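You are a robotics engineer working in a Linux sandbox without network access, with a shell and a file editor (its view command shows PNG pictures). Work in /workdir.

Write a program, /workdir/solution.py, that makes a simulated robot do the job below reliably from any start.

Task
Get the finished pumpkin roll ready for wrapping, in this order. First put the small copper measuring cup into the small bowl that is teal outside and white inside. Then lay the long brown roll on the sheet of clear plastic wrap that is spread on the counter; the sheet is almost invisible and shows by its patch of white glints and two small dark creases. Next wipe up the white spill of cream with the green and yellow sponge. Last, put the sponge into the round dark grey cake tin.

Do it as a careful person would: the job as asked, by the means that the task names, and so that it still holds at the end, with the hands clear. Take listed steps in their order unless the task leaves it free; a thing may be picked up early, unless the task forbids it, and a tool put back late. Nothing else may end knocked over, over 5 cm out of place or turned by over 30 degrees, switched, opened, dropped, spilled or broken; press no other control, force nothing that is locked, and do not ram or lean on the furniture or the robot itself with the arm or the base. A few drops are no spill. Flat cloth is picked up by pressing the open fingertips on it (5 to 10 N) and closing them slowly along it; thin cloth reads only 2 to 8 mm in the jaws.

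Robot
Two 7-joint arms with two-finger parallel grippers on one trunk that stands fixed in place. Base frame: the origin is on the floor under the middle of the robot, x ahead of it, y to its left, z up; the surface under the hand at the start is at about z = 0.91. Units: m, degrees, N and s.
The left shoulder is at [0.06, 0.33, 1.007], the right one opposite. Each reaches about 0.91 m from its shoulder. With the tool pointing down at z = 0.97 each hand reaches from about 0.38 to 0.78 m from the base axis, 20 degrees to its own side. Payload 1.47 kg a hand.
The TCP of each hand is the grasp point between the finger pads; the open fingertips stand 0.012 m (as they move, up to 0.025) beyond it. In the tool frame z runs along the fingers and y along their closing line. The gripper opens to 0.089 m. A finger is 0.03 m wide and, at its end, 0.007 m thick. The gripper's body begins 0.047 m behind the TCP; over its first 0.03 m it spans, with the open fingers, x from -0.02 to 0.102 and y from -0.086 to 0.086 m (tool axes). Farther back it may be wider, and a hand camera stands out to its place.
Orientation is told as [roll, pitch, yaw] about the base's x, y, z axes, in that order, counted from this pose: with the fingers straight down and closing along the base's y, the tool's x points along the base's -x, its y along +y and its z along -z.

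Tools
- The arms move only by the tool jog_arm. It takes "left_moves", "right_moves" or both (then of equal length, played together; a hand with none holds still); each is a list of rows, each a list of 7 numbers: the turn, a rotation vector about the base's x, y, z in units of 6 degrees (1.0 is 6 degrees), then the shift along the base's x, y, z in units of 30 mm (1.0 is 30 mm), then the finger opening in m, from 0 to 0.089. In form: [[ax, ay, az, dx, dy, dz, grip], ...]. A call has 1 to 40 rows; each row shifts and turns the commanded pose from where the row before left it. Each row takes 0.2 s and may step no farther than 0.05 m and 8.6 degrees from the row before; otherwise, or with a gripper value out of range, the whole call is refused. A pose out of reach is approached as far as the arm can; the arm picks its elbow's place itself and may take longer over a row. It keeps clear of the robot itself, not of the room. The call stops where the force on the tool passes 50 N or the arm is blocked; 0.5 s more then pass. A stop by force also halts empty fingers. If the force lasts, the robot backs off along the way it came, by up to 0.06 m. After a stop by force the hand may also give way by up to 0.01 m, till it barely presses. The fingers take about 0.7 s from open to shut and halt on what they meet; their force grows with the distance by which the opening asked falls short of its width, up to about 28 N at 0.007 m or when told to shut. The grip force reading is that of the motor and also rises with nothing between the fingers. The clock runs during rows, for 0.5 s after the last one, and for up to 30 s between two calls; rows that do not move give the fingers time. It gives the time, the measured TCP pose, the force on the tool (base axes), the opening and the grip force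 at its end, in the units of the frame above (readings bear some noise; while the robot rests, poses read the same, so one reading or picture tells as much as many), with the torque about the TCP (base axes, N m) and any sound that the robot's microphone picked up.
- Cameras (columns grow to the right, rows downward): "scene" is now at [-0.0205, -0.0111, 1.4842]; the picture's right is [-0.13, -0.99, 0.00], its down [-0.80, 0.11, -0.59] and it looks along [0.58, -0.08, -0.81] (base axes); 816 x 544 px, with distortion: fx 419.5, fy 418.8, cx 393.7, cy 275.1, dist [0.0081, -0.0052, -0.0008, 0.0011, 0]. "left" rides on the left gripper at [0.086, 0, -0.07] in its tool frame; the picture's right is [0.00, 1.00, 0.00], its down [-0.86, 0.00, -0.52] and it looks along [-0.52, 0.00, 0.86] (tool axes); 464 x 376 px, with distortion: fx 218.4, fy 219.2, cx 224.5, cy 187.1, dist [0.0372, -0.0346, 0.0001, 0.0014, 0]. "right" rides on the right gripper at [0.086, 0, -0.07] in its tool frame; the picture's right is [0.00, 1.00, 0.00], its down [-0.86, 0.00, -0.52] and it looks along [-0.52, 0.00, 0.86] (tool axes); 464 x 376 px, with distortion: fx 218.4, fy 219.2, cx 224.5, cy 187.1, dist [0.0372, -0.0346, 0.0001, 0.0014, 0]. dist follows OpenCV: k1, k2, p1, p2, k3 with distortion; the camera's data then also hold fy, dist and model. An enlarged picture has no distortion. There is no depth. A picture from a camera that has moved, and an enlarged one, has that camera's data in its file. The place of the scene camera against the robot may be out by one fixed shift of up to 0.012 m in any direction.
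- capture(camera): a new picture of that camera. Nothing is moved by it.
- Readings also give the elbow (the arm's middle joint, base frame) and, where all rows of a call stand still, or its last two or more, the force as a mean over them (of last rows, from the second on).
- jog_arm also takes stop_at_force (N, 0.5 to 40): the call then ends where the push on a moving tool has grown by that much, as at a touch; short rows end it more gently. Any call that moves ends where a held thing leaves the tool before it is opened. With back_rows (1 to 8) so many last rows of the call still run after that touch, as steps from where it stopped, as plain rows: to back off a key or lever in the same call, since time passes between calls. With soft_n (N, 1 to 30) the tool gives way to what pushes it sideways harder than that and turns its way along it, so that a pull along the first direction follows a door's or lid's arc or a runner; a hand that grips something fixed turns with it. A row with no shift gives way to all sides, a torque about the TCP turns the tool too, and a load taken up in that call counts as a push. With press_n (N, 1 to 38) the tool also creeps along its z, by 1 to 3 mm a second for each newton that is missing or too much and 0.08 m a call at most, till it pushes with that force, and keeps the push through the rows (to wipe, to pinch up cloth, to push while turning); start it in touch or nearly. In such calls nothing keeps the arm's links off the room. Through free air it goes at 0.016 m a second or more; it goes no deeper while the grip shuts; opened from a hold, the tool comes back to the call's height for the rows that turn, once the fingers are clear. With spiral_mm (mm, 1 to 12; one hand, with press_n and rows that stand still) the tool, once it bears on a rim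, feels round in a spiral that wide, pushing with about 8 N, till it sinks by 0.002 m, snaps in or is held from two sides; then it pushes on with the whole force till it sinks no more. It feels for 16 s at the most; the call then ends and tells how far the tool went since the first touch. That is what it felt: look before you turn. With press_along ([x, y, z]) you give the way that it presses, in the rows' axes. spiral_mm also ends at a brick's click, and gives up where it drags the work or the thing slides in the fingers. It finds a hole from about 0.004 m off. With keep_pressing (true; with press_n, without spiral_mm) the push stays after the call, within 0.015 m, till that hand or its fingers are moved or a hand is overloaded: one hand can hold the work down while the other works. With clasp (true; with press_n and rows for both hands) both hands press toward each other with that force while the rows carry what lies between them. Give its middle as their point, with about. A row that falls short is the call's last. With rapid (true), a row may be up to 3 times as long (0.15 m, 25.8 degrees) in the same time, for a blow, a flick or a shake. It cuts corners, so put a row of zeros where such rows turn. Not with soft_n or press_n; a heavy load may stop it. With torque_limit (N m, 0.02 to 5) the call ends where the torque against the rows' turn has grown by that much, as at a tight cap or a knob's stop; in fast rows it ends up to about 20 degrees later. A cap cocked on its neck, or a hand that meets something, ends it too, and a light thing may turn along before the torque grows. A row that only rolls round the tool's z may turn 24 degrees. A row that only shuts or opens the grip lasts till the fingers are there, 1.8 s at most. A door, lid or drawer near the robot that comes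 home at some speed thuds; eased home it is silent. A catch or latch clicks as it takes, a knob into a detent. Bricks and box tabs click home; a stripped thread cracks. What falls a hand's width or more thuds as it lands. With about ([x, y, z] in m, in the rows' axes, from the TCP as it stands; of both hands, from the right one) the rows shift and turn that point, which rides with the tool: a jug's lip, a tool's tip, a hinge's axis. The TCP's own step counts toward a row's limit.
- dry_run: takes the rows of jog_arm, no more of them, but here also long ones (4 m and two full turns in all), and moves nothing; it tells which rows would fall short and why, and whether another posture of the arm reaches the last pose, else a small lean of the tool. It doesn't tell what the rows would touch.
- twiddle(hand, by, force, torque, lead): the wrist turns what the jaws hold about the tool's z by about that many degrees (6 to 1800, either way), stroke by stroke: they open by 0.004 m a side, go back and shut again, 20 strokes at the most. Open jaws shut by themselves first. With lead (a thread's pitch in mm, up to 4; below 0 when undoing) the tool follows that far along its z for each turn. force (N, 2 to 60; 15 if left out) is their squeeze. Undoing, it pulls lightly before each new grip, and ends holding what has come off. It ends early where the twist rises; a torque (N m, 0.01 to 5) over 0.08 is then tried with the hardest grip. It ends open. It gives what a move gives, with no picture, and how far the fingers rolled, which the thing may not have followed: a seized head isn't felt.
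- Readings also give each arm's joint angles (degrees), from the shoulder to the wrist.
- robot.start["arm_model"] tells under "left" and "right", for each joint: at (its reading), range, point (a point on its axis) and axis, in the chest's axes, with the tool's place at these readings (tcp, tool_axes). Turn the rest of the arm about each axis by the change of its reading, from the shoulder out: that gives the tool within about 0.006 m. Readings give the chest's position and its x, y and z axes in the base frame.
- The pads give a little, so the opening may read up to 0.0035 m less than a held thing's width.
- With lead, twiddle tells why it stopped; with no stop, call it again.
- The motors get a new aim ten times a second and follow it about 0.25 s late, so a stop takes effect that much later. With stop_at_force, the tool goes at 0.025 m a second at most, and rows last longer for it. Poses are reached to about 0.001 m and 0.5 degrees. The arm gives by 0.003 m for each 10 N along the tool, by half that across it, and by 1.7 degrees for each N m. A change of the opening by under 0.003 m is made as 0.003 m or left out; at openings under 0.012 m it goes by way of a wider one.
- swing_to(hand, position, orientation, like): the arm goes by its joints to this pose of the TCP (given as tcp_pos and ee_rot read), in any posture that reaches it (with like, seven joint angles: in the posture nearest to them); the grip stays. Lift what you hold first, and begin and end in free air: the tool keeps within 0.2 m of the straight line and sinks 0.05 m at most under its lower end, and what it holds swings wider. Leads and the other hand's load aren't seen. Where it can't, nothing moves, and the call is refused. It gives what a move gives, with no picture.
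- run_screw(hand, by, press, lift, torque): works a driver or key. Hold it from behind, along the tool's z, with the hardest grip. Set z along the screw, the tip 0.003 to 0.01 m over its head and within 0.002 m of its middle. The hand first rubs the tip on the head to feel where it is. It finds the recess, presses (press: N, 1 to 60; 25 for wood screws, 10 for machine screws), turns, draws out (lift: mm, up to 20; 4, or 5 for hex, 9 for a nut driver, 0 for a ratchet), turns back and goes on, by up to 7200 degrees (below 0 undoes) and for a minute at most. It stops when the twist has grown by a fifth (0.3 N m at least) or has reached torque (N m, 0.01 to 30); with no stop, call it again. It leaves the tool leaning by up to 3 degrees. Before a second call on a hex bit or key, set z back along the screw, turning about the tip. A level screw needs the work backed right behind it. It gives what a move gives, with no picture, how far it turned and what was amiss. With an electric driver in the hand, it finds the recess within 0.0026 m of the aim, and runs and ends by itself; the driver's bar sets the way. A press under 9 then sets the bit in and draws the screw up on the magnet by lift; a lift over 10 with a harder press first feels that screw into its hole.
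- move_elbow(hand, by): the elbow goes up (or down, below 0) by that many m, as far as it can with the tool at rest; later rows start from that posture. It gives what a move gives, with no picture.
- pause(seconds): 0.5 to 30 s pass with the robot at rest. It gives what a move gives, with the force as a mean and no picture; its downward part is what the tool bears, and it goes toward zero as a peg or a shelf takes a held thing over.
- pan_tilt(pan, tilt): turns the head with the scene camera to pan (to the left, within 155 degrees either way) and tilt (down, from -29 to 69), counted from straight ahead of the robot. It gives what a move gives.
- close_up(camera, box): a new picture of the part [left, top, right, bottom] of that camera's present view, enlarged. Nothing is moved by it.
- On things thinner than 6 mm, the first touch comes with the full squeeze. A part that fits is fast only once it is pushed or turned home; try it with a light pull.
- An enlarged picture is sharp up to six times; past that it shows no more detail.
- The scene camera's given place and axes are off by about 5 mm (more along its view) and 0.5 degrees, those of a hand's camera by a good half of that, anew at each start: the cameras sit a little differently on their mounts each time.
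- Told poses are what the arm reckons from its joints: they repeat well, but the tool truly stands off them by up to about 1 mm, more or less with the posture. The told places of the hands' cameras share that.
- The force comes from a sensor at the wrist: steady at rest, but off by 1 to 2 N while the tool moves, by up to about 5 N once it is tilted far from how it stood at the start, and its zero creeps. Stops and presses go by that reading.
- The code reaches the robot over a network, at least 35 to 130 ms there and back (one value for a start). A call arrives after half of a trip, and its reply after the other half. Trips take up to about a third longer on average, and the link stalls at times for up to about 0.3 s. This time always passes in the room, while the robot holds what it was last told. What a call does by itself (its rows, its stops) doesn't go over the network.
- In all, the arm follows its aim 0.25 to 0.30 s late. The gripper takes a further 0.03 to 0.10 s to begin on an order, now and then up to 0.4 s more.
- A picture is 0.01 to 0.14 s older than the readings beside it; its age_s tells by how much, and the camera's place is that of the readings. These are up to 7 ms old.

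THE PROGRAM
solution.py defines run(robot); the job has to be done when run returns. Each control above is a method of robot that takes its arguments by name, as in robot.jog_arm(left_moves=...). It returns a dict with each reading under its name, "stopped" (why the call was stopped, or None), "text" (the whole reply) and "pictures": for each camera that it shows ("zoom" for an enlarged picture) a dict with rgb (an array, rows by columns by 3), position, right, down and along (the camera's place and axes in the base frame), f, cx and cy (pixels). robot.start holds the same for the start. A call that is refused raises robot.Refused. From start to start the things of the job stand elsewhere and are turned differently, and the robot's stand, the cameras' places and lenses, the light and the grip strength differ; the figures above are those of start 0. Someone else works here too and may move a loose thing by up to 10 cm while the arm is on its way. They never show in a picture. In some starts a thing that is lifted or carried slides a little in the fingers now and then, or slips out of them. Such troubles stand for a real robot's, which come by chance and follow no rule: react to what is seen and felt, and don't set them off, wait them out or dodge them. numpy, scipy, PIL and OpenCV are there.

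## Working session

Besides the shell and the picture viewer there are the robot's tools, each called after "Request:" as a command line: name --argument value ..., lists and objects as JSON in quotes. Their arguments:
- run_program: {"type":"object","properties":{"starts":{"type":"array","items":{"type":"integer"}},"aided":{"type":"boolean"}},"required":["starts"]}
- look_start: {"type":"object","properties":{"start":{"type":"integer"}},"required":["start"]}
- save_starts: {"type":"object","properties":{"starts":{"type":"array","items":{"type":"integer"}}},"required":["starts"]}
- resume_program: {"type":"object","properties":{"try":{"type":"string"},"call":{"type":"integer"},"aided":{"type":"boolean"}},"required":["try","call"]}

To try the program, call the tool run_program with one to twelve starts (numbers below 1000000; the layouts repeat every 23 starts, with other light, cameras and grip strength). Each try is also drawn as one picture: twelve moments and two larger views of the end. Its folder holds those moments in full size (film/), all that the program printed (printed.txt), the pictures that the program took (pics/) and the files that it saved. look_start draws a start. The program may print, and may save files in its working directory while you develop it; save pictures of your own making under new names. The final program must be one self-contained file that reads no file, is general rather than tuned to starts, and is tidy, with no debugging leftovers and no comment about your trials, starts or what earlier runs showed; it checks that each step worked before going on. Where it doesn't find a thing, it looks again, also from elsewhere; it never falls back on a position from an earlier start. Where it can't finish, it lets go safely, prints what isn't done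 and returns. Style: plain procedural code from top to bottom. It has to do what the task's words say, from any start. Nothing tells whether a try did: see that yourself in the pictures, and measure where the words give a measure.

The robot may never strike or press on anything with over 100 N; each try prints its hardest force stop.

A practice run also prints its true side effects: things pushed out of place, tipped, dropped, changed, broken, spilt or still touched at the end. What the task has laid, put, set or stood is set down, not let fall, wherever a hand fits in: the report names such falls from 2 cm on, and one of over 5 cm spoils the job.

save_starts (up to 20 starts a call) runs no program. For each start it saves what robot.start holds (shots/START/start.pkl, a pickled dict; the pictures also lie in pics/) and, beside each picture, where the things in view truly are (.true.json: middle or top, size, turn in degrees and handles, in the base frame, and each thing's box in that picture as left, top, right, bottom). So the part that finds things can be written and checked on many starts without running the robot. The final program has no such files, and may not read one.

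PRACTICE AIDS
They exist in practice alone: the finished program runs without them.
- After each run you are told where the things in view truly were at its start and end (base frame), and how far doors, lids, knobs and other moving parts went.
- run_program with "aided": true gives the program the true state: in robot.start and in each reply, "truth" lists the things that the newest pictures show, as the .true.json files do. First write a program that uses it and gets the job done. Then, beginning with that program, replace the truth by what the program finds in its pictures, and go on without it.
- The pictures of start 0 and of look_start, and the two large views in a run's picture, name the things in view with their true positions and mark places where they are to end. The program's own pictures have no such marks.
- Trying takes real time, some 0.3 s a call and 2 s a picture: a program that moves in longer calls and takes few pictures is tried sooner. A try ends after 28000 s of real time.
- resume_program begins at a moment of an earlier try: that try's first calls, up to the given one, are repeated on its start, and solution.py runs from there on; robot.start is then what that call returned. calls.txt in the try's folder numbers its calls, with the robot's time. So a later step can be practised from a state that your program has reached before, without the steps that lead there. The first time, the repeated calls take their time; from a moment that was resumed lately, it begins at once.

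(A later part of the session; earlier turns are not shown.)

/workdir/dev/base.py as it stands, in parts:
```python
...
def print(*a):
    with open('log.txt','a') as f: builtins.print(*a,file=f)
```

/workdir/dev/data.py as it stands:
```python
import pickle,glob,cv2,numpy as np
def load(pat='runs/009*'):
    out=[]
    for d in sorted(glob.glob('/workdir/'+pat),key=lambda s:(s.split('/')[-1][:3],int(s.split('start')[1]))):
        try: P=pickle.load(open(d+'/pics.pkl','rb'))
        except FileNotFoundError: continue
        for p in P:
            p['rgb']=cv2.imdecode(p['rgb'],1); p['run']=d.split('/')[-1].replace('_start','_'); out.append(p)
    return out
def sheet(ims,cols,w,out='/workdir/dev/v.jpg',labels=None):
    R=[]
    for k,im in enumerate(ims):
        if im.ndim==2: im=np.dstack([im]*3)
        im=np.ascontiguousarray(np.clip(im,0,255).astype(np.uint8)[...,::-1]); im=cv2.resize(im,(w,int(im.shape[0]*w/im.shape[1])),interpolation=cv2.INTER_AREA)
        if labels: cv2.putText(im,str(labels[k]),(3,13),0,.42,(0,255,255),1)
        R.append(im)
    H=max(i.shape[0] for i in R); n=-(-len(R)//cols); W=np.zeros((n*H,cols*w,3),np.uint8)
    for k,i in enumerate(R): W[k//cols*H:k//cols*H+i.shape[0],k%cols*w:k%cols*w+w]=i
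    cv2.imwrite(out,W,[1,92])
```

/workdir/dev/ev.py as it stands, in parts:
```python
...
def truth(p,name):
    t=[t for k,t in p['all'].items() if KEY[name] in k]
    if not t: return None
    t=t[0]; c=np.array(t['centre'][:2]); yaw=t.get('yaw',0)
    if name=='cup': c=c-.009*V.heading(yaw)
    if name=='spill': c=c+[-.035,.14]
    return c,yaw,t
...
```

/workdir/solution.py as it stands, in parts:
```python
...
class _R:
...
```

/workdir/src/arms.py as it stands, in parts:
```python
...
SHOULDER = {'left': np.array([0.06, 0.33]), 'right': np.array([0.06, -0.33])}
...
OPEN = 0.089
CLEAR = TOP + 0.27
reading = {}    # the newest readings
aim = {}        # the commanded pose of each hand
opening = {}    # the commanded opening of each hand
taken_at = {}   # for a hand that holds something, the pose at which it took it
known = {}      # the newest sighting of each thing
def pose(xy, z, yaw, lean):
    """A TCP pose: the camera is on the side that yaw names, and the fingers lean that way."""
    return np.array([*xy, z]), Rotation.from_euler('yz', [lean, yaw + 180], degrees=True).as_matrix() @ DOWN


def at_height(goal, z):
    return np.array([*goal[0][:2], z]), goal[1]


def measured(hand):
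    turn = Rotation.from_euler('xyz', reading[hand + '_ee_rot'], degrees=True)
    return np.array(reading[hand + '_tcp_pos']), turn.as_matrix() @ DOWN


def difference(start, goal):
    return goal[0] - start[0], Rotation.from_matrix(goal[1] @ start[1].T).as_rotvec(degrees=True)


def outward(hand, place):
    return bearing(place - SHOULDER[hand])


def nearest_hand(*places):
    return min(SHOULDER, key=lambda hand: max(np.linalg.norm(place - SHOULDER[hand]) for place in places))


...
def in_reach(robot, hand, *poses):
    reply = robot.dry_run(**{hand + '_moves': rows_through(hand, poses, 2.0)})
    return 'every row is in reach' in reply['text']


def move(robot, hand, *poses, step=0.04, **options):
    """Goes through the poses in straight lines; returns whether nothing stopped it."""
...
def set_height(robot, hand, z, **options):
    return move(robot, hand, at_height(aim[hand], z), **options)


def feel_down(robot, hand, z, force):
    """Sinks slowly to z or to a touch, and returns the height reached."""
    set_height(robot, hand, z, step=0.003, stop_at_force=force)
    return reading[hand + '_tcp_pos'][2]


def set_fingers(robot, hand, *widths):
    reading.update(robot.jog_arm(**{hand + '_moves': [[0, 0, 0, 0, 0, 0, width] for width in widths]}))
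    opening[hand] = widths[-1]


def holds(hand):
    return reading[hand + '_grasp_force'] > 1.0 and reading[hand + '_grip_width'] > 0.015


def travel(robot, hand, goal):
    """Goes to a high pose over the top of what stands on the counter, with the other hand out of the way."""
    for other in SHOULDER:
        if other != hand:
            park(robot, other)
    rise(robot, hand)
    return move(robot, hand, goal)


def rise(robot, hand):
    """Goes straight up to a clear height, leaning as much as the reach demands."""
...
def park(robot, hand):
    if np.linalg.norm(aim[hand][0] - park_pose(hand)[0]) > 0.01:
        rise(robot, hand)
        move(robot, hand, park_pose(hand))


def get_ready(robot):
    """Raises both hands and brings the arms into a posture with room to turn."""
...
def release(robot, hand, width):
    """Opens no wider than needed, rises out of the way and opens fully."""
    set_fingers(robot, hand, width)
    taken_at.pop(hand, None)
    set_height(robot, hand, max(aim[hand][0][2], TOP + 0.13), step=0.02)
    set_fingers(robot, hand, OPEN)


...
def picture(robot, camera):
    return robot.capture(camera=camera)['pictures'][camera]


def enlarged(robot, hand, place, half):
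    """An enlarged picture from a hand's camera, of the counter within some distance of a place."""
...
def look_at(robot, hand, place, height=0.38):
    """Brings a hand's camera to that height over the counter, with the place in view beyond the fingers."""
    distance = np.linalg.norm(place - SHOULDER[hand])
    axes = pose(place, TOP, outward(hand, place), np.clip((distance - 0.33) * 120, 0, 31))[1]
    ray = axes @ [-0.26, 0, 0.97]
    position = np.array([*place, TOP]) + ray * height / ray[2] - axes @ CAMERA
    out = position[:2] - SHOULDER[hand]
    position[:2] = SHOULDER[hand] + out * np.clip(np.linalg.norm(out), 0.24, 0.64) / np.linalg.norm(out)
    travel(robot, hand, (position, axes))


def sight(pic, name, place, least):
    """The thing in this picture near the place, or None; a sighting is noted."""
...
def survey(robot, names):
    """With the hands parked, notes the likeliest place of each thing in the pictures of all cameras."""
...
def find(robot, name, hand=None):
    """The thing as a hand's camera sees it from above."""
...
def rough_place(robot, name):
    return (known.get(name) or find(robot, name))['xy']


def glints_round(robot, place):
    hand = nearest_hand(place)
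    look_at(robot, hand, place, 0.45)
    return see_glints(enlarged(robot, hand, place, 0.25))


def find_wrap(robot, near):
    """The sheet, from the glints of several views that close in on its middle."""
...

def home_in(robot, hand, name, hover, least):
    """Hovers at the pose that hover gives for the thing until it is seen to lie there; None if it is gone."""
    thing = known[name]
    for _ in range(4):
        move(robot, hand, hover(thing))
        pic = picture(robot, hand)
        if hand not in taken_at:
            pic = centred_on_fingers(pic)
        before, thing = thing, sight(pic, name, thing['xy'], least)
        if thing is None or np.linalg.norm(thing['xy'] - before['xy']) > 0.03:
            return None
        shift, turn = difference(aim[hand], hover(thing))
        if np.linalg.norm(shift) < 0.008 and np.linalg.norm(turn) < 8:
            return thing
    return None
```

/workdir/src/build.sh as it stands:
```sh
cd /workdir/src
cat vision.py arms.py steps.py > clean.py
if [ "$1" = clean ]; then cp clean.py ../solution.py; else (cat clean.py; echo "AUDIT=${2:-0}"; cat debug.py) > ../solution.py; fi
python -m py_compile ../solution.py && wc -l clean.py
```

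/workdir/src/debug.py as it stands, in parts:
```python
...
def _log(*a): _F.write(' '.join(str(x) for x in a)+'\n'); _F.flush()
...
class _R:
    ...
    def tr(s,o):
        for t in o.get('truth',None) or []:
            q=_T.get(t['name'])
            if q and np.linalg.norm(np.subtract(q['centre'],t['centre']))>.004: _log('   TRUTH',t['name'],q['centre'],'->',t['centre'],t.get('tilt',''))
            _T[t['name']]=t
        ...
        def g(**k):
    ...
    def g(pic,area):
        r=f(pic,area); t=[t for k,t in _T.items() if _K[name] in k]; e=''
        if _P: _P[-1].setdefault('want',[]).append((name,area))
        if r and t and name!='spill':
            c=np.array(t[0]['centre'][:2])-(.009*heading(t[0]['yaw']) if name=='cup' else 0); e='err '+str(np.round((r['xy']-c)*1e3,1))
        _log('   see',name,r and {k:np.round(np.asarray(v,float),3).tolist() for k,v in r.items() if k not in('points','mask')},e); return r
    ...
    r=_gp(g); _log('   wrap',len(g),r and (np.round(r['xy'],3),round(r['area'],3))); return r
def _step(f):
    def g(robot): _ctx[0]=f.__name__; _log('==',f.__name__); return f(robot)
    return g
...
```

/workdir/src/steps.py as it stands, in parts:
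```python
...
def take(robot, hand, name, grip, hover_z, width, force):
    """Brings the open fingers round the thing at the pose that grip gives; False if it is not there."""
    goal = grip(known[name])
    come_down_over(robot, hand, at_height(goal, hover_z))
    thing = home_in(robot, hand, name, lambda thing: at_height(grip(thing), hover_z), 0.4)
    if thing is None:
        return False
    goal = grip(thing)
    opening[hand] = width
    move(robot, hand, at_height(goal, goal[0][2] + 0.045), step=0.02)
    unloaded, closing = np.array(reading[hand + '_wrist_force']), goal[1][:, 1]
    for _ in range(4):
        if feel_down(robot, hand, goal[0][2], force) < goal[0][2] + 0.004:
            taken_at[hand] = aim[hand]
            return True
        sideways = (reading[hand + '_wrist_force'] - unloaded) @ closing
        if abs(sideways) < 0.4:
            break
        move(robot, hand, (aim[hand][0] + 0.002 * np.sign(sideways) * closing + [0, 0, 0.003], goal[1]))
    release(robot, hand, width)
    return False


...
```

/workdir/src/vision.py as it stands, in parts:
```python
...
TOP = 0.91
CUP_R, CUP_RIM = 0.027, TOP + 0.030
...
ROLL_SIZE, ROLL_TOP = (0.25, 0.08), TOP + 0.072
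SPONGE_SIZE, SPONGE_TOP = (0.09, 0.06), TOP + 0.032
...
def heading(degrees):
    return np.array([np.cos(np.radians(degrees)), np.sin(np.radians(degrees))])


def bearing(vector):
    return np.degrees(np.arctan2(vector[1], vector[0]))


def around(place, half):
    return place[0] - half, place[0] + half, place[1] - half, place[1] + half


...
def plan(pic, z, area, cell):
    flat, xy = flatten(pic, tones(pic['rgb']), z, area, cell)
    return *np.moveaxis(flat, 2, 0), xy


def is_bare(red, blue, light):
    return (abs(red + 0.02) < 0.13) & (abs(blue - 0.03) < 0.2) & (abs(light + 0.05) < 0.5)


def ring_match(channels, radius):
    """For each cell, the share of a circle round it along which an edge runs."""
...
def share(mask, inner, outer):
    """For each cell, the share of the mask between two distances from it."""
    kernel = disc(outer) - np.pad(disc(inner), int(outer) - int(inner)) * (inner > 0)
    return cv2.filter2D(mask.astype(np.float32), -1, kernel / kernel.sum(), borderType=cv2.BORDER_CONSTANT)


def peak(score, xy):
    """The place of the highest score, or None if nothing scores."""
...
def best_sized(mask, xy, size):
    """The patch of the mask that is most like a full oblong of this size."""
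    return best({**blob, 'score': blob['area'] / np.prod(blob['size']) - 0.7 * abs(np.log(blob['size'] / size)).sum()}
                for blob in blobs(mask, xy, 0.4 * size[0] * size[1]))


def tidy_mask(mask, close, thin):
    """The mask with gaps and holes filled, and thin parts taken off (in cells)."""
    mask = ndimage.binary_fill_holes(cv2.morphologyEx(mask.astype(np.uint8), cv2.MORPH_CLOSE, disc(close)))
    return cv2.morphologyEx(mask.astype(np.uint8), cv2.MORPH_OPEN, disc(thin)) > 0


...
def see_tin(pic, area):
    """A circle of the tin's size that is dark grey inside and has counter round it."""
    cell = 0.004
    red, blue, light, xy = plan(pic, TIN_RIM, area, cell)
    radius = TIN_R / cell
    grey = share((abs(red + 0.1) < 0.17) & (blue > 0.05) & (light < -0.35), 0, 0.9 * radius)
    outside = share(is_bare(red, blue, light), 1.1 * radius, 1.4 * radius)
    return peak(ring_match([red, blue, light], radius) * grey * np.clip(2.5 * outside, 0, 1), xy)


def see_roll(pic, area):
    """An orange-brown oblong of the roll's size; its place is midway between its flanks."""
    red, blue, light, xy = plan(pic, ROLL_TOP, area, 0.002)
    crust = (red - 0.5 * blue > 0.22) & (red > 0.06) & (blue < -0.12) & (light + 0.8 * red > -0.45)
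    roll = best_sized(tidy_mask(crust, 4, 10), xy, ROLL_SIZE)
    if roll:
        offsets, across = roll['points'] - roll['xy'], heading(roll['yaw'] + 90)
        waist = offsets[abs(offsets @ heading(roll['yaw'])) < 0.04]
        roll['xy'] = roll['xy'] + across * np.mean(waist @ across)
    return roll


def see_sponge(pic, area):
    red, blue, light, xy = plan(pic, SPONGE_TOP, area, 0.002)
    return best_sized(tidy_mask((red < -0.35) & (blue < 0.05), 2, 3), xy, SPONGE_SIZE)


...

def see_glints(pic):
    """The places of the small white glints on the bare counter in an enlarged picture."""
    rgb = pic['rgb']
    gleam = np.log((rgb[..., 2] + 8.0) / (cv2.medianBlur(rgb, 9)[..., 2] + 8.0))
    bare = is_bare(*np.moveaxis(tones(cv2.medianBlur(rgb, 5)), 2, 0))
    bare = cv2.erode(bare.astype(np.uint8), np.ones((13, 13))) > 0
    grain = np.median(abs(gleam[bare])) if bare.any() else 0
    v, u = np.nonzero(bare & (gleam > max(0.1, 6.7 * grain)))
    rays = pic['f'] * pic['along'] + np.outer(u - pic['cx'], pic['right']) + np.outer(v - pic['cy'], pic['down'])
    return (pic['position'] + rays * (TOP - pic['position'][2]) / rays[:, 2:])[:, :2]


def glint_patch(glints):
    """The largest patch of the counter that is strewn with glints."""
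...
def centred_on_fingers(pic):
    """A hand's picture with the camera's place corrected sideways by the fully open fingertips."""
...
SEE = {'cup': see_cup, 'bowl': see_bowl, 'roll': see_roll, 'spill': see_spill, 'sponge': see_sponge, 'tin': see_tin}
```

View /workdir/dev/v.jpg

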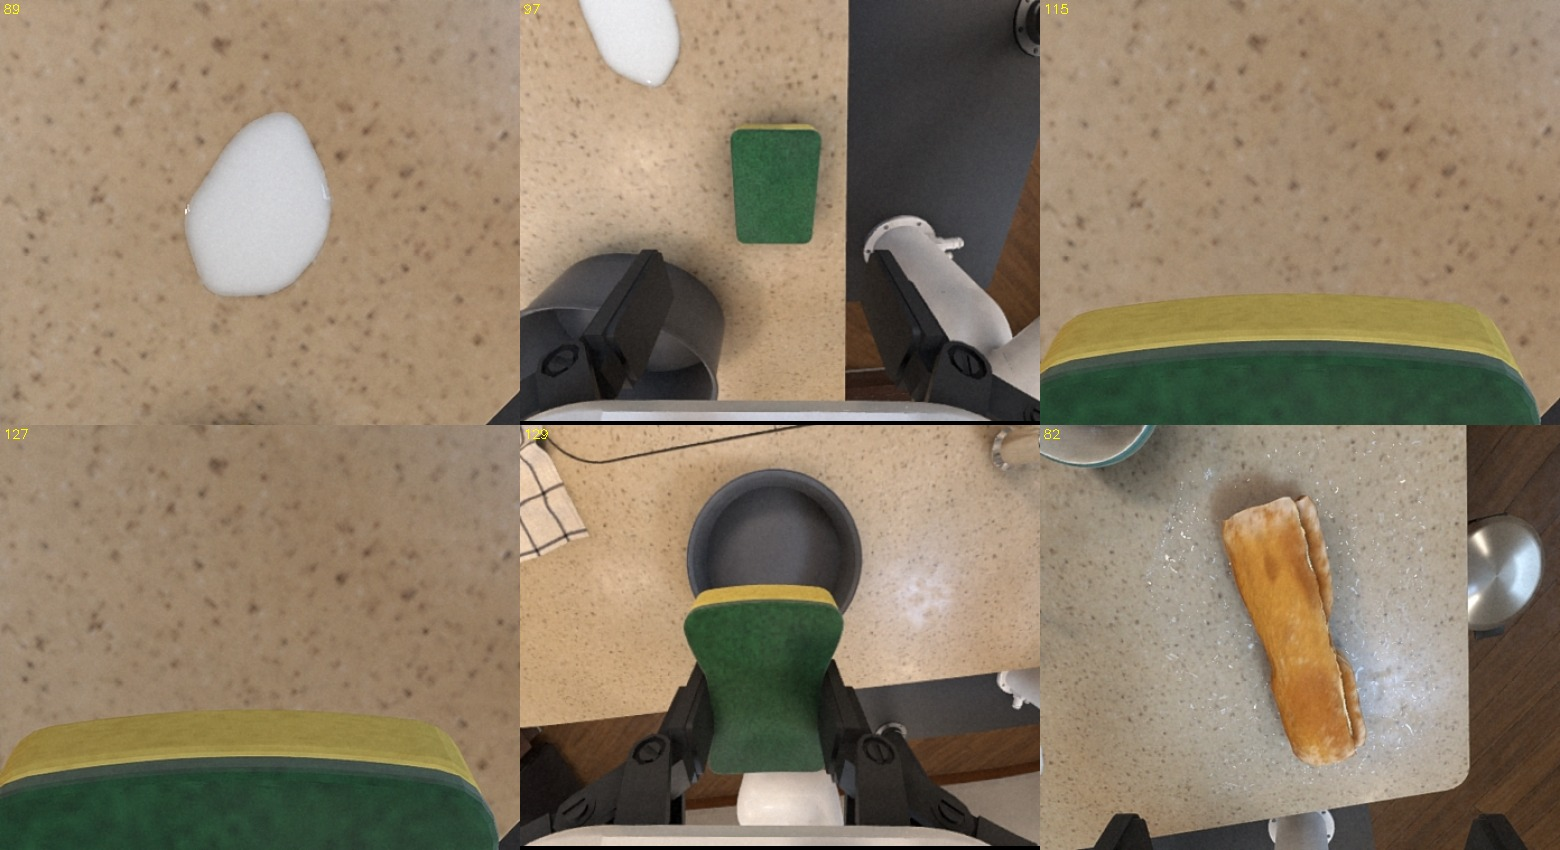

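```bash
cd /workdir/src; python - <<'E'
s=open('vision.py').read()
a=s.index("    grey = share((abs(red + 0.1) < 0.17)"); b=s.index("def see_sponge")
s=s[:a]+'''    shown = ~((red < -0.35) | ((blue < -0.35) & (red < 0.05)))
    grey = share((abs(red + 0.1) < 0.17) & (blue > 0.05) & (light < -0.35), 0, 0.9 * radius)
    grey /= np.maximum(share(shown, 0, 0.9 * radius), 0.25)
    rim = ring_match([red, blue, light], radius) / np.maximum(share(shown, radius - 1, radius + 1), 0.4)
    outside = share(is_bare(red, blue, light), 1.1 * radius, 1.4 * radius)
    return peak(rim * grey * np.clip(2.5 * outside, 0, 1), xy)


def see_roll(pic, area):
    """An orange-brown oblong of the roll's size; its place is midway between its flanks."""
    red, blue, light, xy = plan(pic, ROLL_TOP, area, 0.002)
    warmth = red - 0.5 * blue
    crust = (warmth > 0.22) & (red > 0.06) & (blue < -0.12) & (light + 0.8 * red > -0.45)
    roll = best_sized(tidy_mask(crust, 4, 10), xy, ROLL_SIZE)
    if roll is None:
        return None
    along, across = (xy - roll['xy']) @ heading(roll['yaw']), (xy - roll['xy']) @ heading(roll['yaw'] + 90)
    offsets, flanks = np.arange(0.052, 0.026, -0.0005), []
    for side in (1, -1):
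        profile = [warmth[(abs(along) < 0.04) & (abs(across - side * offset) < 0.001)].mean() for offset in offsets]
        flanks += [side * offset for offset, value in zip(offsets, profile) if value > profile[0] + 0.12][:1]
    if len(flanks) == 2:
        roll['xy'] = roll['xy'] + np.mean(flanks) * heading(roll['yaw'] + 90)
    return roll


'''+s[b:]
s=s.replace('"""A circle of the tin\'s size that is dark grey inside and has counter round it."""','"""A circle of the tin\'s size, dark grey inside, with counter round it; the sponge may hide a part."""')
open('vision.py','w').write(s)
s=open('arms.py').read()
s=s.replace("ray = axes @ [-0.26, 0, 0.97]","ray = axes @ [-0.1 if hand in taken_at else -0.27, 0, 1]")
open('arms.py','w').write(s)
s=open('steps.py').read()
s=s.replace("""goal[1][:, 1]
    for _ in range(4):""","""goal[1][:, 1]
    for _ in range(6):""")
open('steps.py','w').write(s)
E
sh build.sh dev; cd ../dev; python - <<'E'
from ev import *
for p in load('runs/01[12]*'):
    if p['tag']=='home_in' and 'roll' in p['ctx']:
        c=truth(p,'roll')[0]; print(np.round((V.see_roll(V.centred_on_fingers(p),V.around(c,.28))['xy']-c)*1e3,1),end=' ')
    if p['ctx']=='put_sponge_in_tin' and p['n']<135:
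        r=V.see_tin(p,V.COUNTER); print(r)
E
cat >> ../solution.py <<'E'

def run(robot):
    robot=_R(robot); reading.update(robot.start); h='left'
    for k in SHOULDER: aim[k]=measured(k); opening[k]=OPEN
    opening[h]=.047; taken_at[h]=aim[h]; p0,ax=aim[h]; c=p0[:2].copy(); d=ax[:2,1]; e=ax[:2,0]
    for ends in ([c+.02*d,c-.0*d],[c-.02*d,c],[c+.05*d,c-.05*d],[c+.05*d,c-.05*d]):
        move(robot,h,*((np.array([*q,.949]),ax) for q in ends),step=.014,press_n=5,press_along=[0,0,-1])
        set_height(robot,h,1.04); look_at(robot,h,c); enlarged(robot,h,c,.1); picture(robot,'scene')
        move(robot,h,(np.array([*c,1.1]),ax),(np.array([*c,.965]),ax)); feel_down(robot,h,.935,3)
    _pk.dump(_P,open('pics.pkl','wb'))
E
```

```text
784 clean.py
[1.1 3.1] [-0.8  3. ] [-0.3  3. ] [0.1 3.2] [-0.8  3.3] [-1.7  3.1] [-0.4  3.4] [-0.   3.1] [-1.6  2.9] [0.9 4.3] {'xy': array([0.44797772, 0.27587805]), 'score': np.float32(0.7464726)}
{'xy': array([0.44806746, 0.27225328]), 'score': np.float32(0.76313)}
{'xy': array([0.44010392, 0.2760472 ]), 'score': np.float32(0.74403435)}
```

Request:
resume_program --try "012_start0" --call 107 --aided true

```text
start 0: the program ran to its end; ended at 167 s after 40 calls; force stops 0; side effects: sponge is still touched; picture: runs/013_start0/film.png
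truly, at the start (base frame, m): copper measuring cup middle [0.52, -0.457, 0.925], turned -178.0 degrees; cereal bowl middle [0.68, -0.27, 0.944], turned -90.0 degrees; pumpkin roll middle [0.38, -0.161, 0.946]; plastic wrap sheet middle [0.425, -0.396, 0.91], its own corners [[0.245, -0.245, 0.91], [0.312, -0.495, 0.91], [0.605, -0.545, 0.91], [0.536, -0.327, 0.91]], 96% lying open; sponge middle [0.264, 0.113, 0.926]; cake tin middle [0.444, 0.269, 0.947], turned 86.0 degrees; tap lever middle [0.545, -0.093, 0.967], turned to 0.0 degrees (shut 0.0, open 55.0)
truly, at the end (base frame, m): copper measuring cup middle [0.674, -0.277, 0.933], turned -152.0 degrees; cereal bowl middle [0.68, -0.27, 0.944], turned -90.0 degrees; pumpkin roll middle [0.43, -0.401, 0.946]; plastic wrap sheet middle [0.425, -0.396, 0.91], its own corners [[0.245, -0.245, 0.91], [0.312, -0.495, 0.91], [0.605, -0.545, 0.91], [0.536, -0.327, 0.91]], 96% lying open; sponge middle [0.357, -0.008, 0.927]; cake tin middle [0.444, 0.269, 0.947], turned 86.0 degrees; tap lever middle [0.545, -0.093, 0.967], turned to 0.0 degrees (shut 0.0, open 55.0); right sink cover middle [0.781, 0.097, 0.903], turned -90.0 degrees
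truly, parts that move: tap lever turns from 0 (shut) to 55 (open) degrees: 0 at the start, 0 to 0 on the way, 0 at the end
```

```bash
cd /workdir/dev; ls ../runs | tail -2; python - <<'E'
from ev import *
P=load('runs/013*'); S=[p for p in P if p['zoom']]+[dict(p,rgb=p['rgb'][200:400,250:500]) for p in P if p['cam']=='scene']
sheet([p['rgb'] for p in S],4,440,labels=[p['n'] for p in S])
E
```

```text
012_start0
013_start0
```

View /workdir/dev/v.jpg

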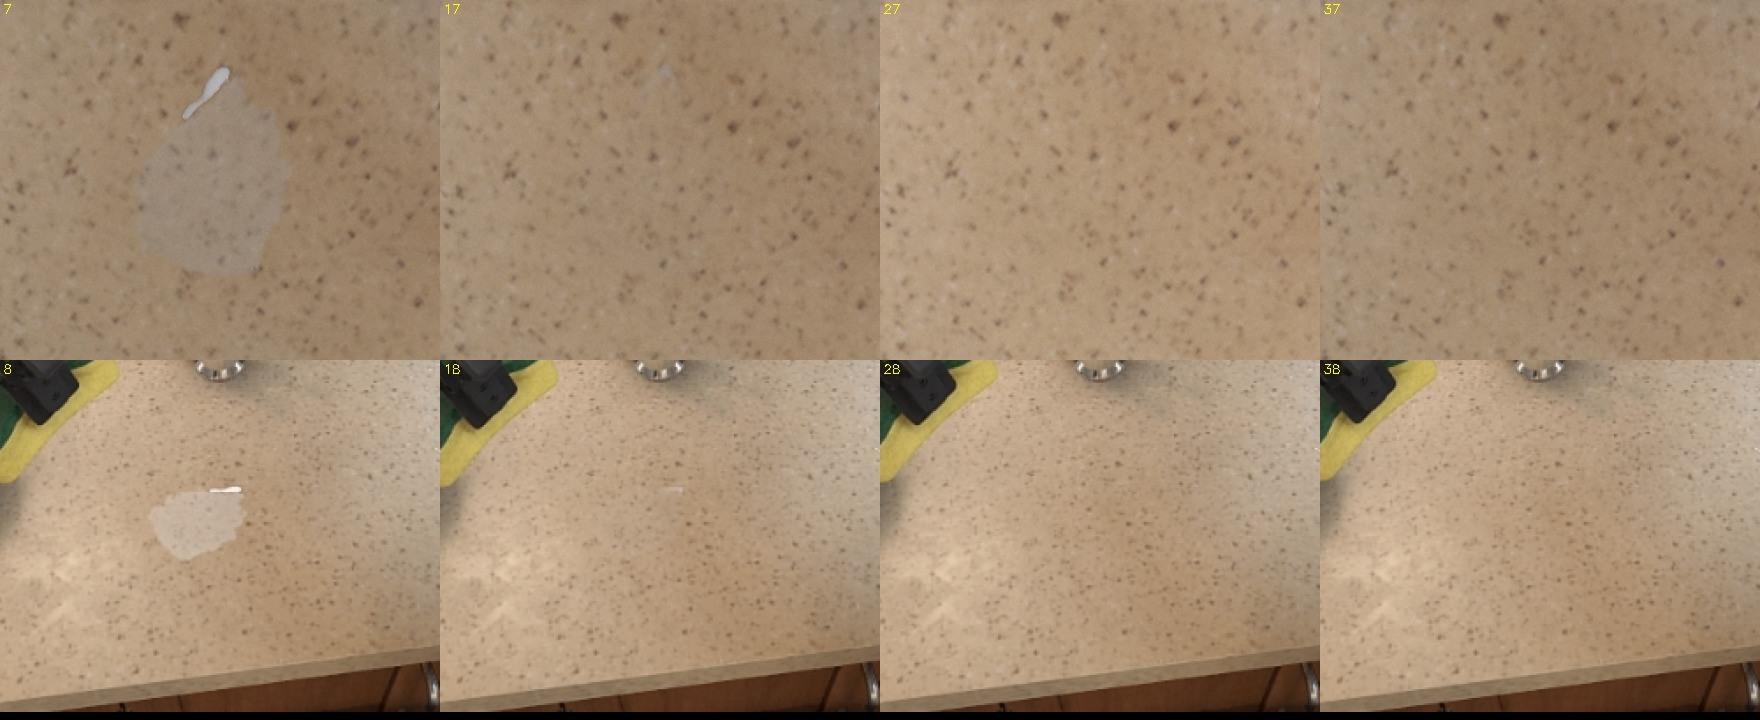

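```bash
cd /workdir/src; python - <<'E'
s=open('vision.py').read()
a=s.index("    warmth = red - 0.5 * blue"); b=s.index("def see_sponge")
s=s[:a]+'''    crust = (red - 0.5 * blue > 0.22) & (red > 0.06) & (blue < -0.12) & (light + 0.8 * red > -0.45)
    roll = best_sized(tidy_mask(crust, 4, 10), xy, ROLL_SIZE)
    if roll:
        offsets, across = roll['points'] - roll['xy'], heading(roll['yaw'] + 90)
        waist = offsets[np.argsort(abs(offsets @ heading(roll['yaw'])))[:len(offsets) // 3]]
        roll['xy'] = roll['xy'] + across * np.mean(waist @ across)
    return roll


'''+s[b:]
s=s.replace("def see_glints(pic):",'''def cream_left(pic, spill):
    """The area of white slivers and pale film where the spill was."""
    cell = 0.001
    red, blue, light, xy = plan(pic, TOP, around(spill['xy'], 0.1), cell)
    pale = cv2.medianBlur(np.nan_to_num(blue - red), 5)
    bare = cv2.morphologyEx(np.maximum(cv2.blur(pale, (7, 7)), -0.15), cv2.MORPH_OPEN, np.ones((75, 75)))
    zone = np.linalg.norm(xy - spill['xy'], axis=2) < spill['size'][0] / 2 + 0.015
    return np.sum((pale - bare > 0.12) & zone) * cell ** 2


def see_glints(pic):''')
open('vision.py','w').write(s)

s=open('arms.py').read()
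s=s.replace("    travel(robot, hand, (position, axes))","    position[2] = max(position[2], CLEAR + 0.02 * (hand in taken_at))\n    travel(robot, hand, (position, axes))")
a=s.index("def home_in")
s=s[:a]+'''def home_in(robot, hand, name, pose_for, z, least):
    """Hovers at z over the thing until it is seen right below; returns the pose for it, or None if it is gone."""
    goal = pose_for(robot, hand, known[name])
    for _ in range(4):
        pic = picture(robot, hand)
        thing = sight(pic if hand in taken_at else centred_on_fingers(pic), name, goal[0][:2], least)
        if thing is None:
            return None
        goal = pose_for(robot, hand, thing)
        shift, turn = difference(aim[hand], at_height(goal, z))
        if np.linalg.norm(shift) > 0.04:
            return None
        move(robot, hand, at_height(goal, z))
        if np.linalg.norm(shift) < 0.008 and np.linalg.norm(turn) < 8:
            return goal
    return None
'''
open('arms.py','w').write(s)
E
cat > steps.py <<'E'


# ---------------------------------------------------------------- taking and setting down

HOVER = {'cup': TOP + 0.12, 'roll': TOP + 0.17, 'sponge': TOP + 0.13, 'bowl': TOP + 0.14, 'tin': TOP + 0.2}


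def half_turn_toward(yaw, wanted):
    """The yaw or its opposite, whichever is nearer to the wanted one."""
    return wanted + (yaw - wanted + 90) % 180 - 90


def first_in_reach(robot, hand, goals, hover_z):
    for goal in goals:
        if in_reach(robot, hand, at_height(goal, hover_z), goal):
            return goal
    raise RuntimeError(f'a place is out of reach of the {hand} hand')


def grip_pose(robot, hand, place, z, yaw, leans, hover_z):
    """The first reachable pose at the place, with the camera on either end of the given line."""
    yaw = half_turn_toward(yaw, outward(hand, place))
    goals = [pose(place, z, side, lean) for side in (yaw, yaw + 180) for lean in leans]
    return first_in_reach(robot, hand, goals, hover_z)


def cup_pose(robot, hand, cup):
    out = outward(hand, cup['xy'])
    yaw = half_turn_toward(cup['yaw'], out)
    if cup['upright']:
        yaw += np.clip(out - yaw, -30, 30)
    return grip_pose(robot, hand, cup['xy'], CUP_RIM + 0.003, yaw, (15, 8, 0, 25), HOVER['cup'])


def roll_pose(robot, hand, roll):
    return grip_pose(robot, hand, roll['xy'], TOP + 0.034, roll['yaw'], (10, 18, 3), HOVER['roll'])


def sponge_pose(robot, hand, sponge):
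    return grip_pose(robot, hand, sponge['xy'], SPONGE_TOP + 0.002, sponge['yaw'], (4, 0, 14, -8), HOVER['sponge'])


def bowl_pose(robot, hand, bowl):
    goals = [pose(bowl['xy'], TOP + 0.025, outward(hand, bowl['xy']), lean) for lean in (20, 26, 32, 10, 0)]
    return first_in_reach(robot, hand, goals, HOVER['bowl'])


def tin_pose(robot, hand, tin):
    out = outward(hand, tin['xy'])
    goals = [pose(tin['xy'] - 0.01 * heading(out), TOP + 0.03, out, lean) for lean in (6, 14, 24, 0)]
    return first_in_reach(robot, hand, goals, HOVER['tin'])


def come_down_to(robot, hand, goal):
    """Goes to a low pose from straight above, as far as the reach allows."""
    rise(robot, hand)
    for z in (CLEAR, CLEAR - 0.05):
        if in_reach(robot, hand, at_height(goal, z), goal):
            return move(robot, hand, at_height(goal, z), goal)
    return move(robot, hand, goal)


def reach_round(robot, hand, name, pose_for, width):
    """Brings the open fingers down round the thing; a finger that brushes it is moved aside."""
    come_down_to(robot, hand, at_height(pose_for(robot, hand, find(robot, name, hand)), HOVER[name]))
    goal = home_in(robot, hand, name, pose_for, HOVER[name], 0.4)
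    if goal is None:
        return False
    opening[hand], z, closing = width, goal[0][2], goal[1][:, 1]
    set_height(robot, hand, z + 0.05, step=0.02)
    unloaded = np.array(reading[hand + '_wrist_force'])
    for _ in range(6):
        if feel_down(robot, hand, z, 3.0) < z + 0.004:
            taken_at[hand] = aim[hand]
            return True
        sideways = (reading[hand + '_wrist_force'] - unloaded) @ closing
        if abs(sideways) < 0.4:
            break
        move(robot, hand, (aim[hand][0] + 0.002 * np.sign(sideways) * closing + [0, 0, 0.003], goal[1]))
    release(robot, hand, width)
    return False


def still_held(robot, hand):
    """Whether the hand holds its thing; if not, it opens and rises."""
    if reading[hand + '_grasp_force'] > 1.0 and reading[hand + '_grip_width'] > 0.02:
        return True
    release(robot, hand, min(reading[hand + '_grip_width'] + 0.01, OPEN))
    return False


def carry(robot, hand, *poses, step=0.025):
    move(robot, hand, *poses, step=step)
    return still_held(robot, hand)


def set_down_in(robot, hand, name, pose_for, slack):
    """Carries what the hand holds over the bowl or the tin, lowers it to a touch and lets go."""
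    for _ in range(4):
        over = at_height(pose_for(robot, hand, known[name]), HOVER[name])
        if aim[hand][0][2] > HOVER[name]:
            come_down_to(robot, hand, over)
        else:
            move(robot, hand, at_height(aim[hand], HOVER[name]), over, step=0.025)
        if not still_held(robot, hand):
            return
        goal = home_in(robot, hand, name, pose_for, HOVER[name], 0.25)
        if goal:
            if not carry(robot, hand, at_height(goal, TOP + 0.115)):
                return
            if feel_down(robot, hand, goal[0][2], 2.0) < TOP + 0.068:
                release(robot, hand, min(reading[hand + '_grip_width'] + slack, OPEN))
                return
        find(robot, name, hand)
    raise RuntimeError(f'the way into the {name} is blocked')


def lies_in(robot, hand, name, vessel, radius):
    place = find(robot, vessel, hand)['xy']
    thing = sight(picture(robot, hand), name, place, 0.3)
    return thing is not None and np.linalg.norm(thing['xy'] - place) < radius


# ---------------------------------------------------------------- the job

def put_cup_in_bowl(robot):
    """Returns the place where the cup stood."""
    stood = rough_place(robot, 'cup')
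    for _ in range(6):
        hand = nearest_hand(rough_place(robot, 'cup'), rough_place(robot, 'bowl'))
        find(robot, 'bowl', hand)
        if not reach_round(robot, hand, 'cup', cup_pose, 0.08):
            continue
        set_fingers(robot, hand, 0.07, 0.062, 0.054, 0.045 if known['cup']['upright'] else 0.016)
        if still_held(robot, hand):
            set_down_in(robot, hand, 'bowl', bowl_pose, 0.009)
            if lies_in(robot, hand, 'cup', 'bowl', 0.045):
                return stood
    raise RuntimeError('the cup did not come to stay in the bowl')


def lay_roll_on_wrap(robot, first_guess):
    wrap = find_wrap(robot, first_guess)
    for _ in range(6):
        hand = nearest_hand(rough_place(robot, 'roll'), wrap['xy'])
        if not reach_round(robot, hand, 'roll', roll_pose, OPEN):
            continue
        # The soft roll is squeezed in two light stages, only as far as its weight needs.
        low = aim[hand][0][2]
        set_fingers(robot, hand, 0.082, 0.076, 0.07, 0.064)
        set_height(robot, hand, low + 0.012, step=0.006)
        set_fingers(robot, hand, 0.059, 0.054)
        lifted = at_height(aim[hand], low + 0.06)
        over = np.array([*wrap['xy'], low + 0.06]), lifted[1]
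        if not (carry(robot, hand, lifted, step=0.012) and carry(robot, hand, over, step=0.015)):
            continue
        feel_down(robot, hand, low, 7.0)
        release(robot, hand, OPEN)
        known['roll']['xy'] = wrap['xy']
        roll = find(robot, 'roll', hand)
        wrap = glint_patch(np.vstack([glints_round(robot, wrap['xy']), roll['points']]))
        if np.linalg.norm(roll['xy'] - wrap['xy']) < 0.05 and wrap['area'] > 0.05:
            return
        wrap = find_wrap(robot, wrap['xy'])
    raise RuntimeError('the roll did not come to lie on the wrap')


def hold_sponge(robot, *places):
    """The hand that holds the sponge; if none does, the one nearest to it and to the places takes it."""
    for _ in range(6):
        for hand in list(taken_at):
            if still_held(robot, hand):
                return hand
        hand = nearest_hand(rough_place(robot, 'sponge'), *places)
        if reach_round(robot, hand, 'sponge', sponge_pose, 0.078):
            set_fingers(robot, hand, 0.068, 0.058, 0.047)
            set_height(robot, hand, HOVER['sponge'], step=0.025)
    raise RuntimeError('the sponge could not be picked up')


def rub(robot, hand, spill):
    """Rubs the sponge to and fro over the spill in three lanes that run past the tin."""
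    out, held = outward(hand, spill['xy']), taken_at[hand][1]
    goals = []
    for yaw in (half_turn_toward(bearing(known['tin']['xy'] - spill['xy']), out), out):
        turn = Rotation.from_euler('z', yaw - bearing(held[:, 0]), degrees=True)
        goals.append((np.array([*spill['xy'], TOP + 0.06]), turn.as_matrix() @ held))
    goal = first_in_reach(robot, hand, goals, HOVER['sponge'])
    come_down_to(robot, hand, goal)
    if not still_held(robot, hand):
        return
    z = feel_down(robot, hand, TOP + 0.026, 3.0)
    lengthwise, crosswise = heading(bearing(goal[1][:, 0])), heading(bearing(goal[1][:, 1]))
    length, width = (abs((spill['points'] - spill['xy']) @ way).max() for way in (lengthwise, crosswise))
    lane = max(length - 0.028, 0.01)
    ends = [spill['xy'] + offset * lengthwise + side * (width + 0.02) * crosswise
            for offset in (0, lane, -lane) for side in (1, -1, 1)]
    move(robot, hand, *((np.array([*end, z]), goal[1]) for end in (*ends, spill['xy'])),
         step=0.014, press_n=5, press_along=[0, 0, -1])
    carry(robot, hand, at_height(aim[hand], HOVER['sponge']))


def wipe_spill(robot):
    """Returns whether the counter looks clean afterwards."""
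    hand = nearest_hand(*(rough_place(robot, name) for name in ('spill', 'sponge', 'tin')))
    tin, spill = find(robot, 'tin', hand), find(robot, 'spill', hand)
    for attempt in range(4):
        hand = hold_sponge(robot, spill['xy'], tin['xy'])
        rub(robot, hand, spill)
        look_at(robot, hand, spill['xy'] + 0.04 * (attempt % 2) * heading(90), 0.38)
        if cream_left(enlarged(robot, hand, spill['xy'], 0.1), spill) < 0.00002:
            return True
    return False


def put_sponge_in_tin(robot):
    for _ in range(5):
        hand = hold_sponge(robot, rough_place(robot, 'tin'))
        find(robot, 'tin', hand)
        set_down_in(robot, hand, 'tin', tin_pose, 0.026)
        if lies_in(robot, hand, 'sponge', 'tin', 0.07):
            return
    raise RuntimeError('the sponge did not come to stay in the tin')


def clear_hands(robot):
    """Sets down whatever is still held where it was taken, and parks both hands."""
    for hand, place in list(taken_at.items()):
        move(robot, hand, at_height(aim[hand], max(aim[hand][0][2], TOP + 0.1)))
        move(robot, hand, at_height(place, aim[hand][0][2]), at_height(place, place[0][2] + 0.05), step=0.02)
        feel_down(robot, hand, place[0][2], 4.0)
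        release(robot, hand, OPEN)
    for hand in SHOULDER:
        park(robot, hand)


def run(robot):
    to_do = ['cup into bowl', 'roll onto wrap', 'wiping up the spill', 'sponge into tin']
    try:
        get_ready(robot)
        survey(robot, SEE)
        cup_stood = put_cup_in_bowl(robot)
        to_do.remove('cup into bowl')
        lay_roll_on_wrap(robot, cup_stood)
        to_do.remove('roll onto wrap')
        if wipe_spill(robot):
            to_do.remove('wiping up the spill')
        put_sponge_in_tin(robot)
        to_do.remove('sponge into tin')
    except (RuntimeError, robot.Refused) as trouble:
        print(f'Stopped: {trouble}.')
    try:
        clear_hands(robot)
    except robot.Refused as refusal:
        print(f'The hands could not be parked: {refusal}')
    print(f'Not done: {", ".join(to_do)}.' if to_do else 'All four steps are done.')
E
python - <<'E'
s=open('arms.py').read()
a=s.index("def holds(hand)"); b=s.index("def travel")
s=s[:a]+s[b:]
open('arms.py','w').write(s)
s=open('debug.py').read()
s=s.replace("def g(robot): _ctx[0]=f.__name__; _log('==',f.__name__); return f(robot)","def g(*a): _ctx[0]=f.__name__; _log('==',f.__name__); return f(*a)")
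s=s.replace("def _step(f):","_cl=cream_left\ndef cream_left(p,s):\n    r=_cl(p,s); _log('   cream cm2',round(r*1e4,2)); return r\ndef _step(f):")
s=s.replace("if q and np.linalg.norm(np.subtract(q['centre'],t['centre']))>.004:","if q and np.linalg.norm(np.subtract(q['centre'],t['centre']))>.004 and not any(np.linalg.norm(np.subtract(o[h+'_tcp_pos'],t['centre']))<.05 and o[h+'_grasp_force']>2 for h in SHOULDER if h+'_tcp_pos' in o):")
open('debug.py','w').write(s)
E
sh build.sh dev; cd ../dev; python - <<'E'
from ev import *
for p in load('runs/01[23]*'):
    if p['zoom'] and 'roll' not in p['ctx']: print(p['run'],p['n'],round(V.cream_left(p,dict(xy=np.array([.353,-.01]),size=[.08,.06]))*1e4,2))
E
```

```text
809 clean.py
012_0 89 39.65
012_0 115 0.23
012_0 127 0.31
013_0 7 20.35
013_0 17 0.23
013_0 27 0.0
013_0 37 0.0
```

Request:
run_program --starts '[2,5,10,14,15,17]' --aided true

```text
start 2: the program ran to its end; ended at 156 s after 124 calls; force stops 0; side effects: none; picture: runs/014_start2/film.png
truly, at the start (base frame, m): copper measuring cup middle [0.391, -0.413, 0.925], turned 128.0 degrees; cereal bowl middle [0.64, -0.157, 0.944], turned -179.0 degrees; pumpkin roll middle [0.38, -0.161, 0.946]; plastic wrap sheet middle [0.425, -0.396, 0.91], its own corners [[0.245, -0.245, 0.91], [0.312, -0.495, 0.91], [0.605, -0.545, 0.91], [0.536, -0.327, 0.91]], 96% lying open; sponge middle [0.298, 0.253, 0.926]; cake tin middle [0.485, 0.186, 0.947], turned 98.0 degrees; tap lever middle [0.545, -0.093, 0.967], turned to 0.0 degrees (shut 0.0, open 55.0)
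truly, at the end (base frame, m): copper measuring cup middle [0.633, -0.155, 0.933], turned 165.0 degrees; cereal bowl middle [0.64, -0.157, 0.944], turned -179.0 degrees; pumpkin roll middle [0.413, -0.388, 0.945]; plastic wrap sheet middle [0.425, -0.396, 0.91], its own corners [[0.245, -0.245, 0.91], [0.312, -0.495, 0.91], [0.605, -0.545, 0.91], [0.536, -0.327, 0.91]], 96% lying open; sponge middle [0.477, 0.185, 0.93]; cake tin middle [0.485, 0.186, 0.947], turned 98.0 degrees
truly, parts that move: tap lever turns from 0 (shut) to 55 (open) degrees: 0 at the start, 0 to 0 on the way, 0 at the end
All four steps are done.

start 5: the program ran to its end; ended at 160 s after 123 calls; force stops 0; side effects: none; picture: runs/014_start5/film.png
truly, at the start (base frame, m): copper measuring cup middle [0.329, -0.767, 0.925], turned -170.0 degrees; cereal bowl middle [0.73, -0.62, 0.944], turned -90.0 degrees; pumpkin roll middle [0.43, -0.511, 0.946]; plastic wrap sheet middle [0.475, -0.746, 0.91], its own corners [[0.295, -0.595, 0.91], [0.362, -0.845, 0.91], [0.655, -0.895, 0.91], [0.586, -0.677, 0.91]], 96% lying open; sponge middle [0.318, -0.029, 0.926]; cake tin middle [0.514, -0.056, 0.947], turned 0.0 degrees
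truly, at the end (base frame, m): copper measuring cup middle [0.722, -0.621, 0.933], turned -175.0 degrees; cereal bowl middle [0.73, -0.62, 0.944], turned -90.0 degrees; pumpkin roll middle [0.474, -0.74, 0.946]; plastic wrap sheet middle [0.475, -0.746, 0.91], its own corners [[0.295, -0.595, 0.91], [0.362, -0.845, 0.91], [0.655, -0.895, 0.91], [0.586, -0.677, 0.91]], 96% lying open; sponge middle [0.496, -0.06, 0.93]; cake tin middle [0.514, -0.056, 0.947], turned 0.0 degrees; tap lever middle [0.595, -0.443, 0.967], turned to 0.0 degrees (shut 0.0, open 55.0)
truly, parts that move: tap lever turns from 0 (shut) to 55 (open) degrees: 0 at the start, 0 to 0 on the way, 0 at the end
All four steps are done.

start 10: the program ran to its end; ended at 190 s after 152 calls; force stops 0; side effects: none; picture: runs/014_start10/film.png
truly, at the start (base frame, m): copper measuring cup middle [0.25, -0.317, 0.925], turned 151.0 degrees; cereal bowl middle [0.686, -0.225, 0.944], turned -90.0 degrees; pumpkin roll middle [0.38, -0.161, 0.946]; plastic wrap sheet middle [0.425, -0.396, 0.91], its own corners [[0.245, -0.245, 0.91], [0.312, -0.495, 0.91], [0.605, -0.545, 0.91], [0.536, -0.327, 0.91]], 96% lying open; sponge middle [0.244, 0.203, 0.926]; cake tin middle [0.489, 0.331, 0.947], turned -116.0 degrees; tap lever middle [0.545, -0.093, 0.967], turned to 0.0 degrees (shut 0.0, open 55.0)
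truly, at the end (base frame, m): copper measuring cup middle [0.679, -0.223, 0.933], turned 161.0 degrees; cereal bowl middle [0.686, -0.225, 0.944], turned -90.0 degrees; pumpkin roll middle [0.428, -0.403, 0.946]; plastic wrap sheet middle [0.425, -0.396, 0.91], its own corners [[0.245, -0.245, 0.91], [0.312, -0.495, 0.91], [0.605, -0.545, 0.91], [0.536, -0.327, 0.91]], 96% lying open; sponge middle [0.48, 0.329, 0.93]; cake tin middle [0.489, 0.331, 0.947], turned -116.0 degrees
truly, parts that move: tap lever turns from 0 (shut) to 55 (open) degrees: 0 at the start, 0 to 0 on the way, 0 at the end
All four steps are done.

start 14: the program ran to its end; ended at 162 s after 127 calls; force stops 0; side effects: none; picture: runs/014_start14/film.png
truly, at the start (base frame, m): copper measuring cup middle [0.56, -0.474, 0.925], turned 125.0 degrees; cereal bowl middle [0.686, -0.216, 0.944], turned -177.0 degrees; pumpkin roll middle [0.38, -0.161, 0.946]; plastic wrap sheet middle [0.425, -0.396, 0.91], its own corners [[0.245, -0.245, 0.91], [0.312, -0.495, 0.91], [0.605, -0.545, 0.91], [0.536, -0.327, 0.91]], 96% lying open; sponge middle [0.3, 0.1, 0.926]; cake tin middle [0.343, 0.266, 0.947], turned 178.0 degrees; tap lever middle [0.545, -0.093, 0.967], turned to 0.0 degrees (shut 0.0, open 55.0)
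truly, at the end (base frame, m): copper measuring cup middle [0.677, -0.217, 0.933], turned 160.0 degrees; cereal bowl middle [0.686, -0.216, 0.944], turned -177.0 degrees; pumpkin roll middle [0.43, -0.402, 0.945]; plastic wrap sheet middle [0.425, -0.396, 0.91], its own corners [[0.245, -0.245, 0.91], [0.312, -0.495, 0.91], [0.605, -0.545, 0.91], [0.536, -0.327, 0.91]], 96% lying open; sponge middle [0.341, 0.269, 0.93]; cake tin middle [0.343, 0.266, 0.947], turned 178.0 degrees
truly, parts that move: tap lever turns from 0 (shut) to 55 (open) degrees: 0 at the start, 0 to 0 on the way, 0 at the end
All four steps are done.

start 15: the program ran to its end; ended at 181 s after 140 calls; force stops 0; side effects: none; picture: runs/014_start15/film.png
truly, at the start (base frame, m): copper measuring cup middle [0.391, -0.361, 0.925], turned 155.0 degrees; cereal bowl middle [0.68, -0.115, 0.944], turned -95.0 degrees; pumpkin roll middle [0.38, -0.161, 0.946]; plastic wrap sheet middle [0.425, -0.396, 0.91], its own corners [[0.245, -0.245, 0.91], [0.312, -0.495, 0.91], [0.605, -0.545, 0.91], [0.536, -0.327, 0.91]], 96% lying open; sponge middle [0.281, 0.195, 0.926]; cake tin middle [0.479, 0.306, 0.947], turned 86.0 degrees; tap lever middle [0.545, -0.093, 0.967], turned to 0.0 degrees (shut 0.0, open 55.0)
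truly, at the end (base frame, m): copper measuring cup middle [0.672, -0.111, 0.933], turned 179.0 degrees; cereal bowl middle [0.68, -0.115, 0.944], turned -95.0 degrees; pumpkin roll middle [0.43, -0.381, 0.946]; plastic wrap sheet middle [0.425, -0.396, 0.91], its own corners [[0.245, -0.245, 0.91], [0.312, -0.495, 0.91], [0.605, -0.545, 0.91], [0.536, -0.327, 0.91]], 96% lying open; sponge middle [0.472, 0.309, 0.93]; cake tin middle [0.479, 0.306, 0.947], turned 86.0 degrees
truly, parts that move: tap lever turns from 0 (shut) to 55 (open) degrees: 0 at the start, 0 to 0 on the way, 0 at the end
All four steps are done.

start 17: the program ran to its end; ended at 164 s after 125 calls; force stops 0; side effects: none; picture: runs/014_start17/film.png
truly, at the start (base frame, m): copper measuring cup middle [0.368, -0.865, 0.925], turned 141.0 degrees; cereal bowl middle [0.667, -0.542, 0.944], turned -99.0 degrees; pumpkin roll middle [0.38, -0.561, 0.946]; plastic wrap sheet middle [0.425, -0.796, 0.91], its own corners [[0.245, -0.645, 0.91], [0.312, -0.895, 0.91], [0.605, -0.945, 0.91], [0.536, -0.727, 0.91]], 96% lying open; sponge middle [0.241, -0.133, 0.926]; cake tin middle [0.497, -0.22, 0.947], turned 167.0 degrees
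truly, at the end (base frame, m): copper measuring cup middle [0.659, -0.541, 0.933], turned -175.0 degrees; cereal bowl middle [0.667, -0.542, 0.944], turned -99.0 degrees; pumpkin roll middle [0.484, -0.786, 0.946]; plastic wrap sheet middle [0.425, -0.796, 0.91], its own corners [[0.245, -0.645, 0.91], [0.312, -0.895, 0.91], [0.605, -0.945, 0.91], [0.536, -0.727, 0.91]], 96% lying open; sponge middle [0.484, -0.22, 0.93]; cake tin middle [0.497, -0.22, 0.947], turned 167.0 degrees; tap lever middle [0.545, -0.493, 0.967], turned to 0.0 degrees (shut 0.0, open 55.0)
truly, parts that move: tap lever turns from 0 (shut) to 55 (open) degrees: 0 at the start, 0 to 0 on the way, 0 at the end
All four steps are done.
```

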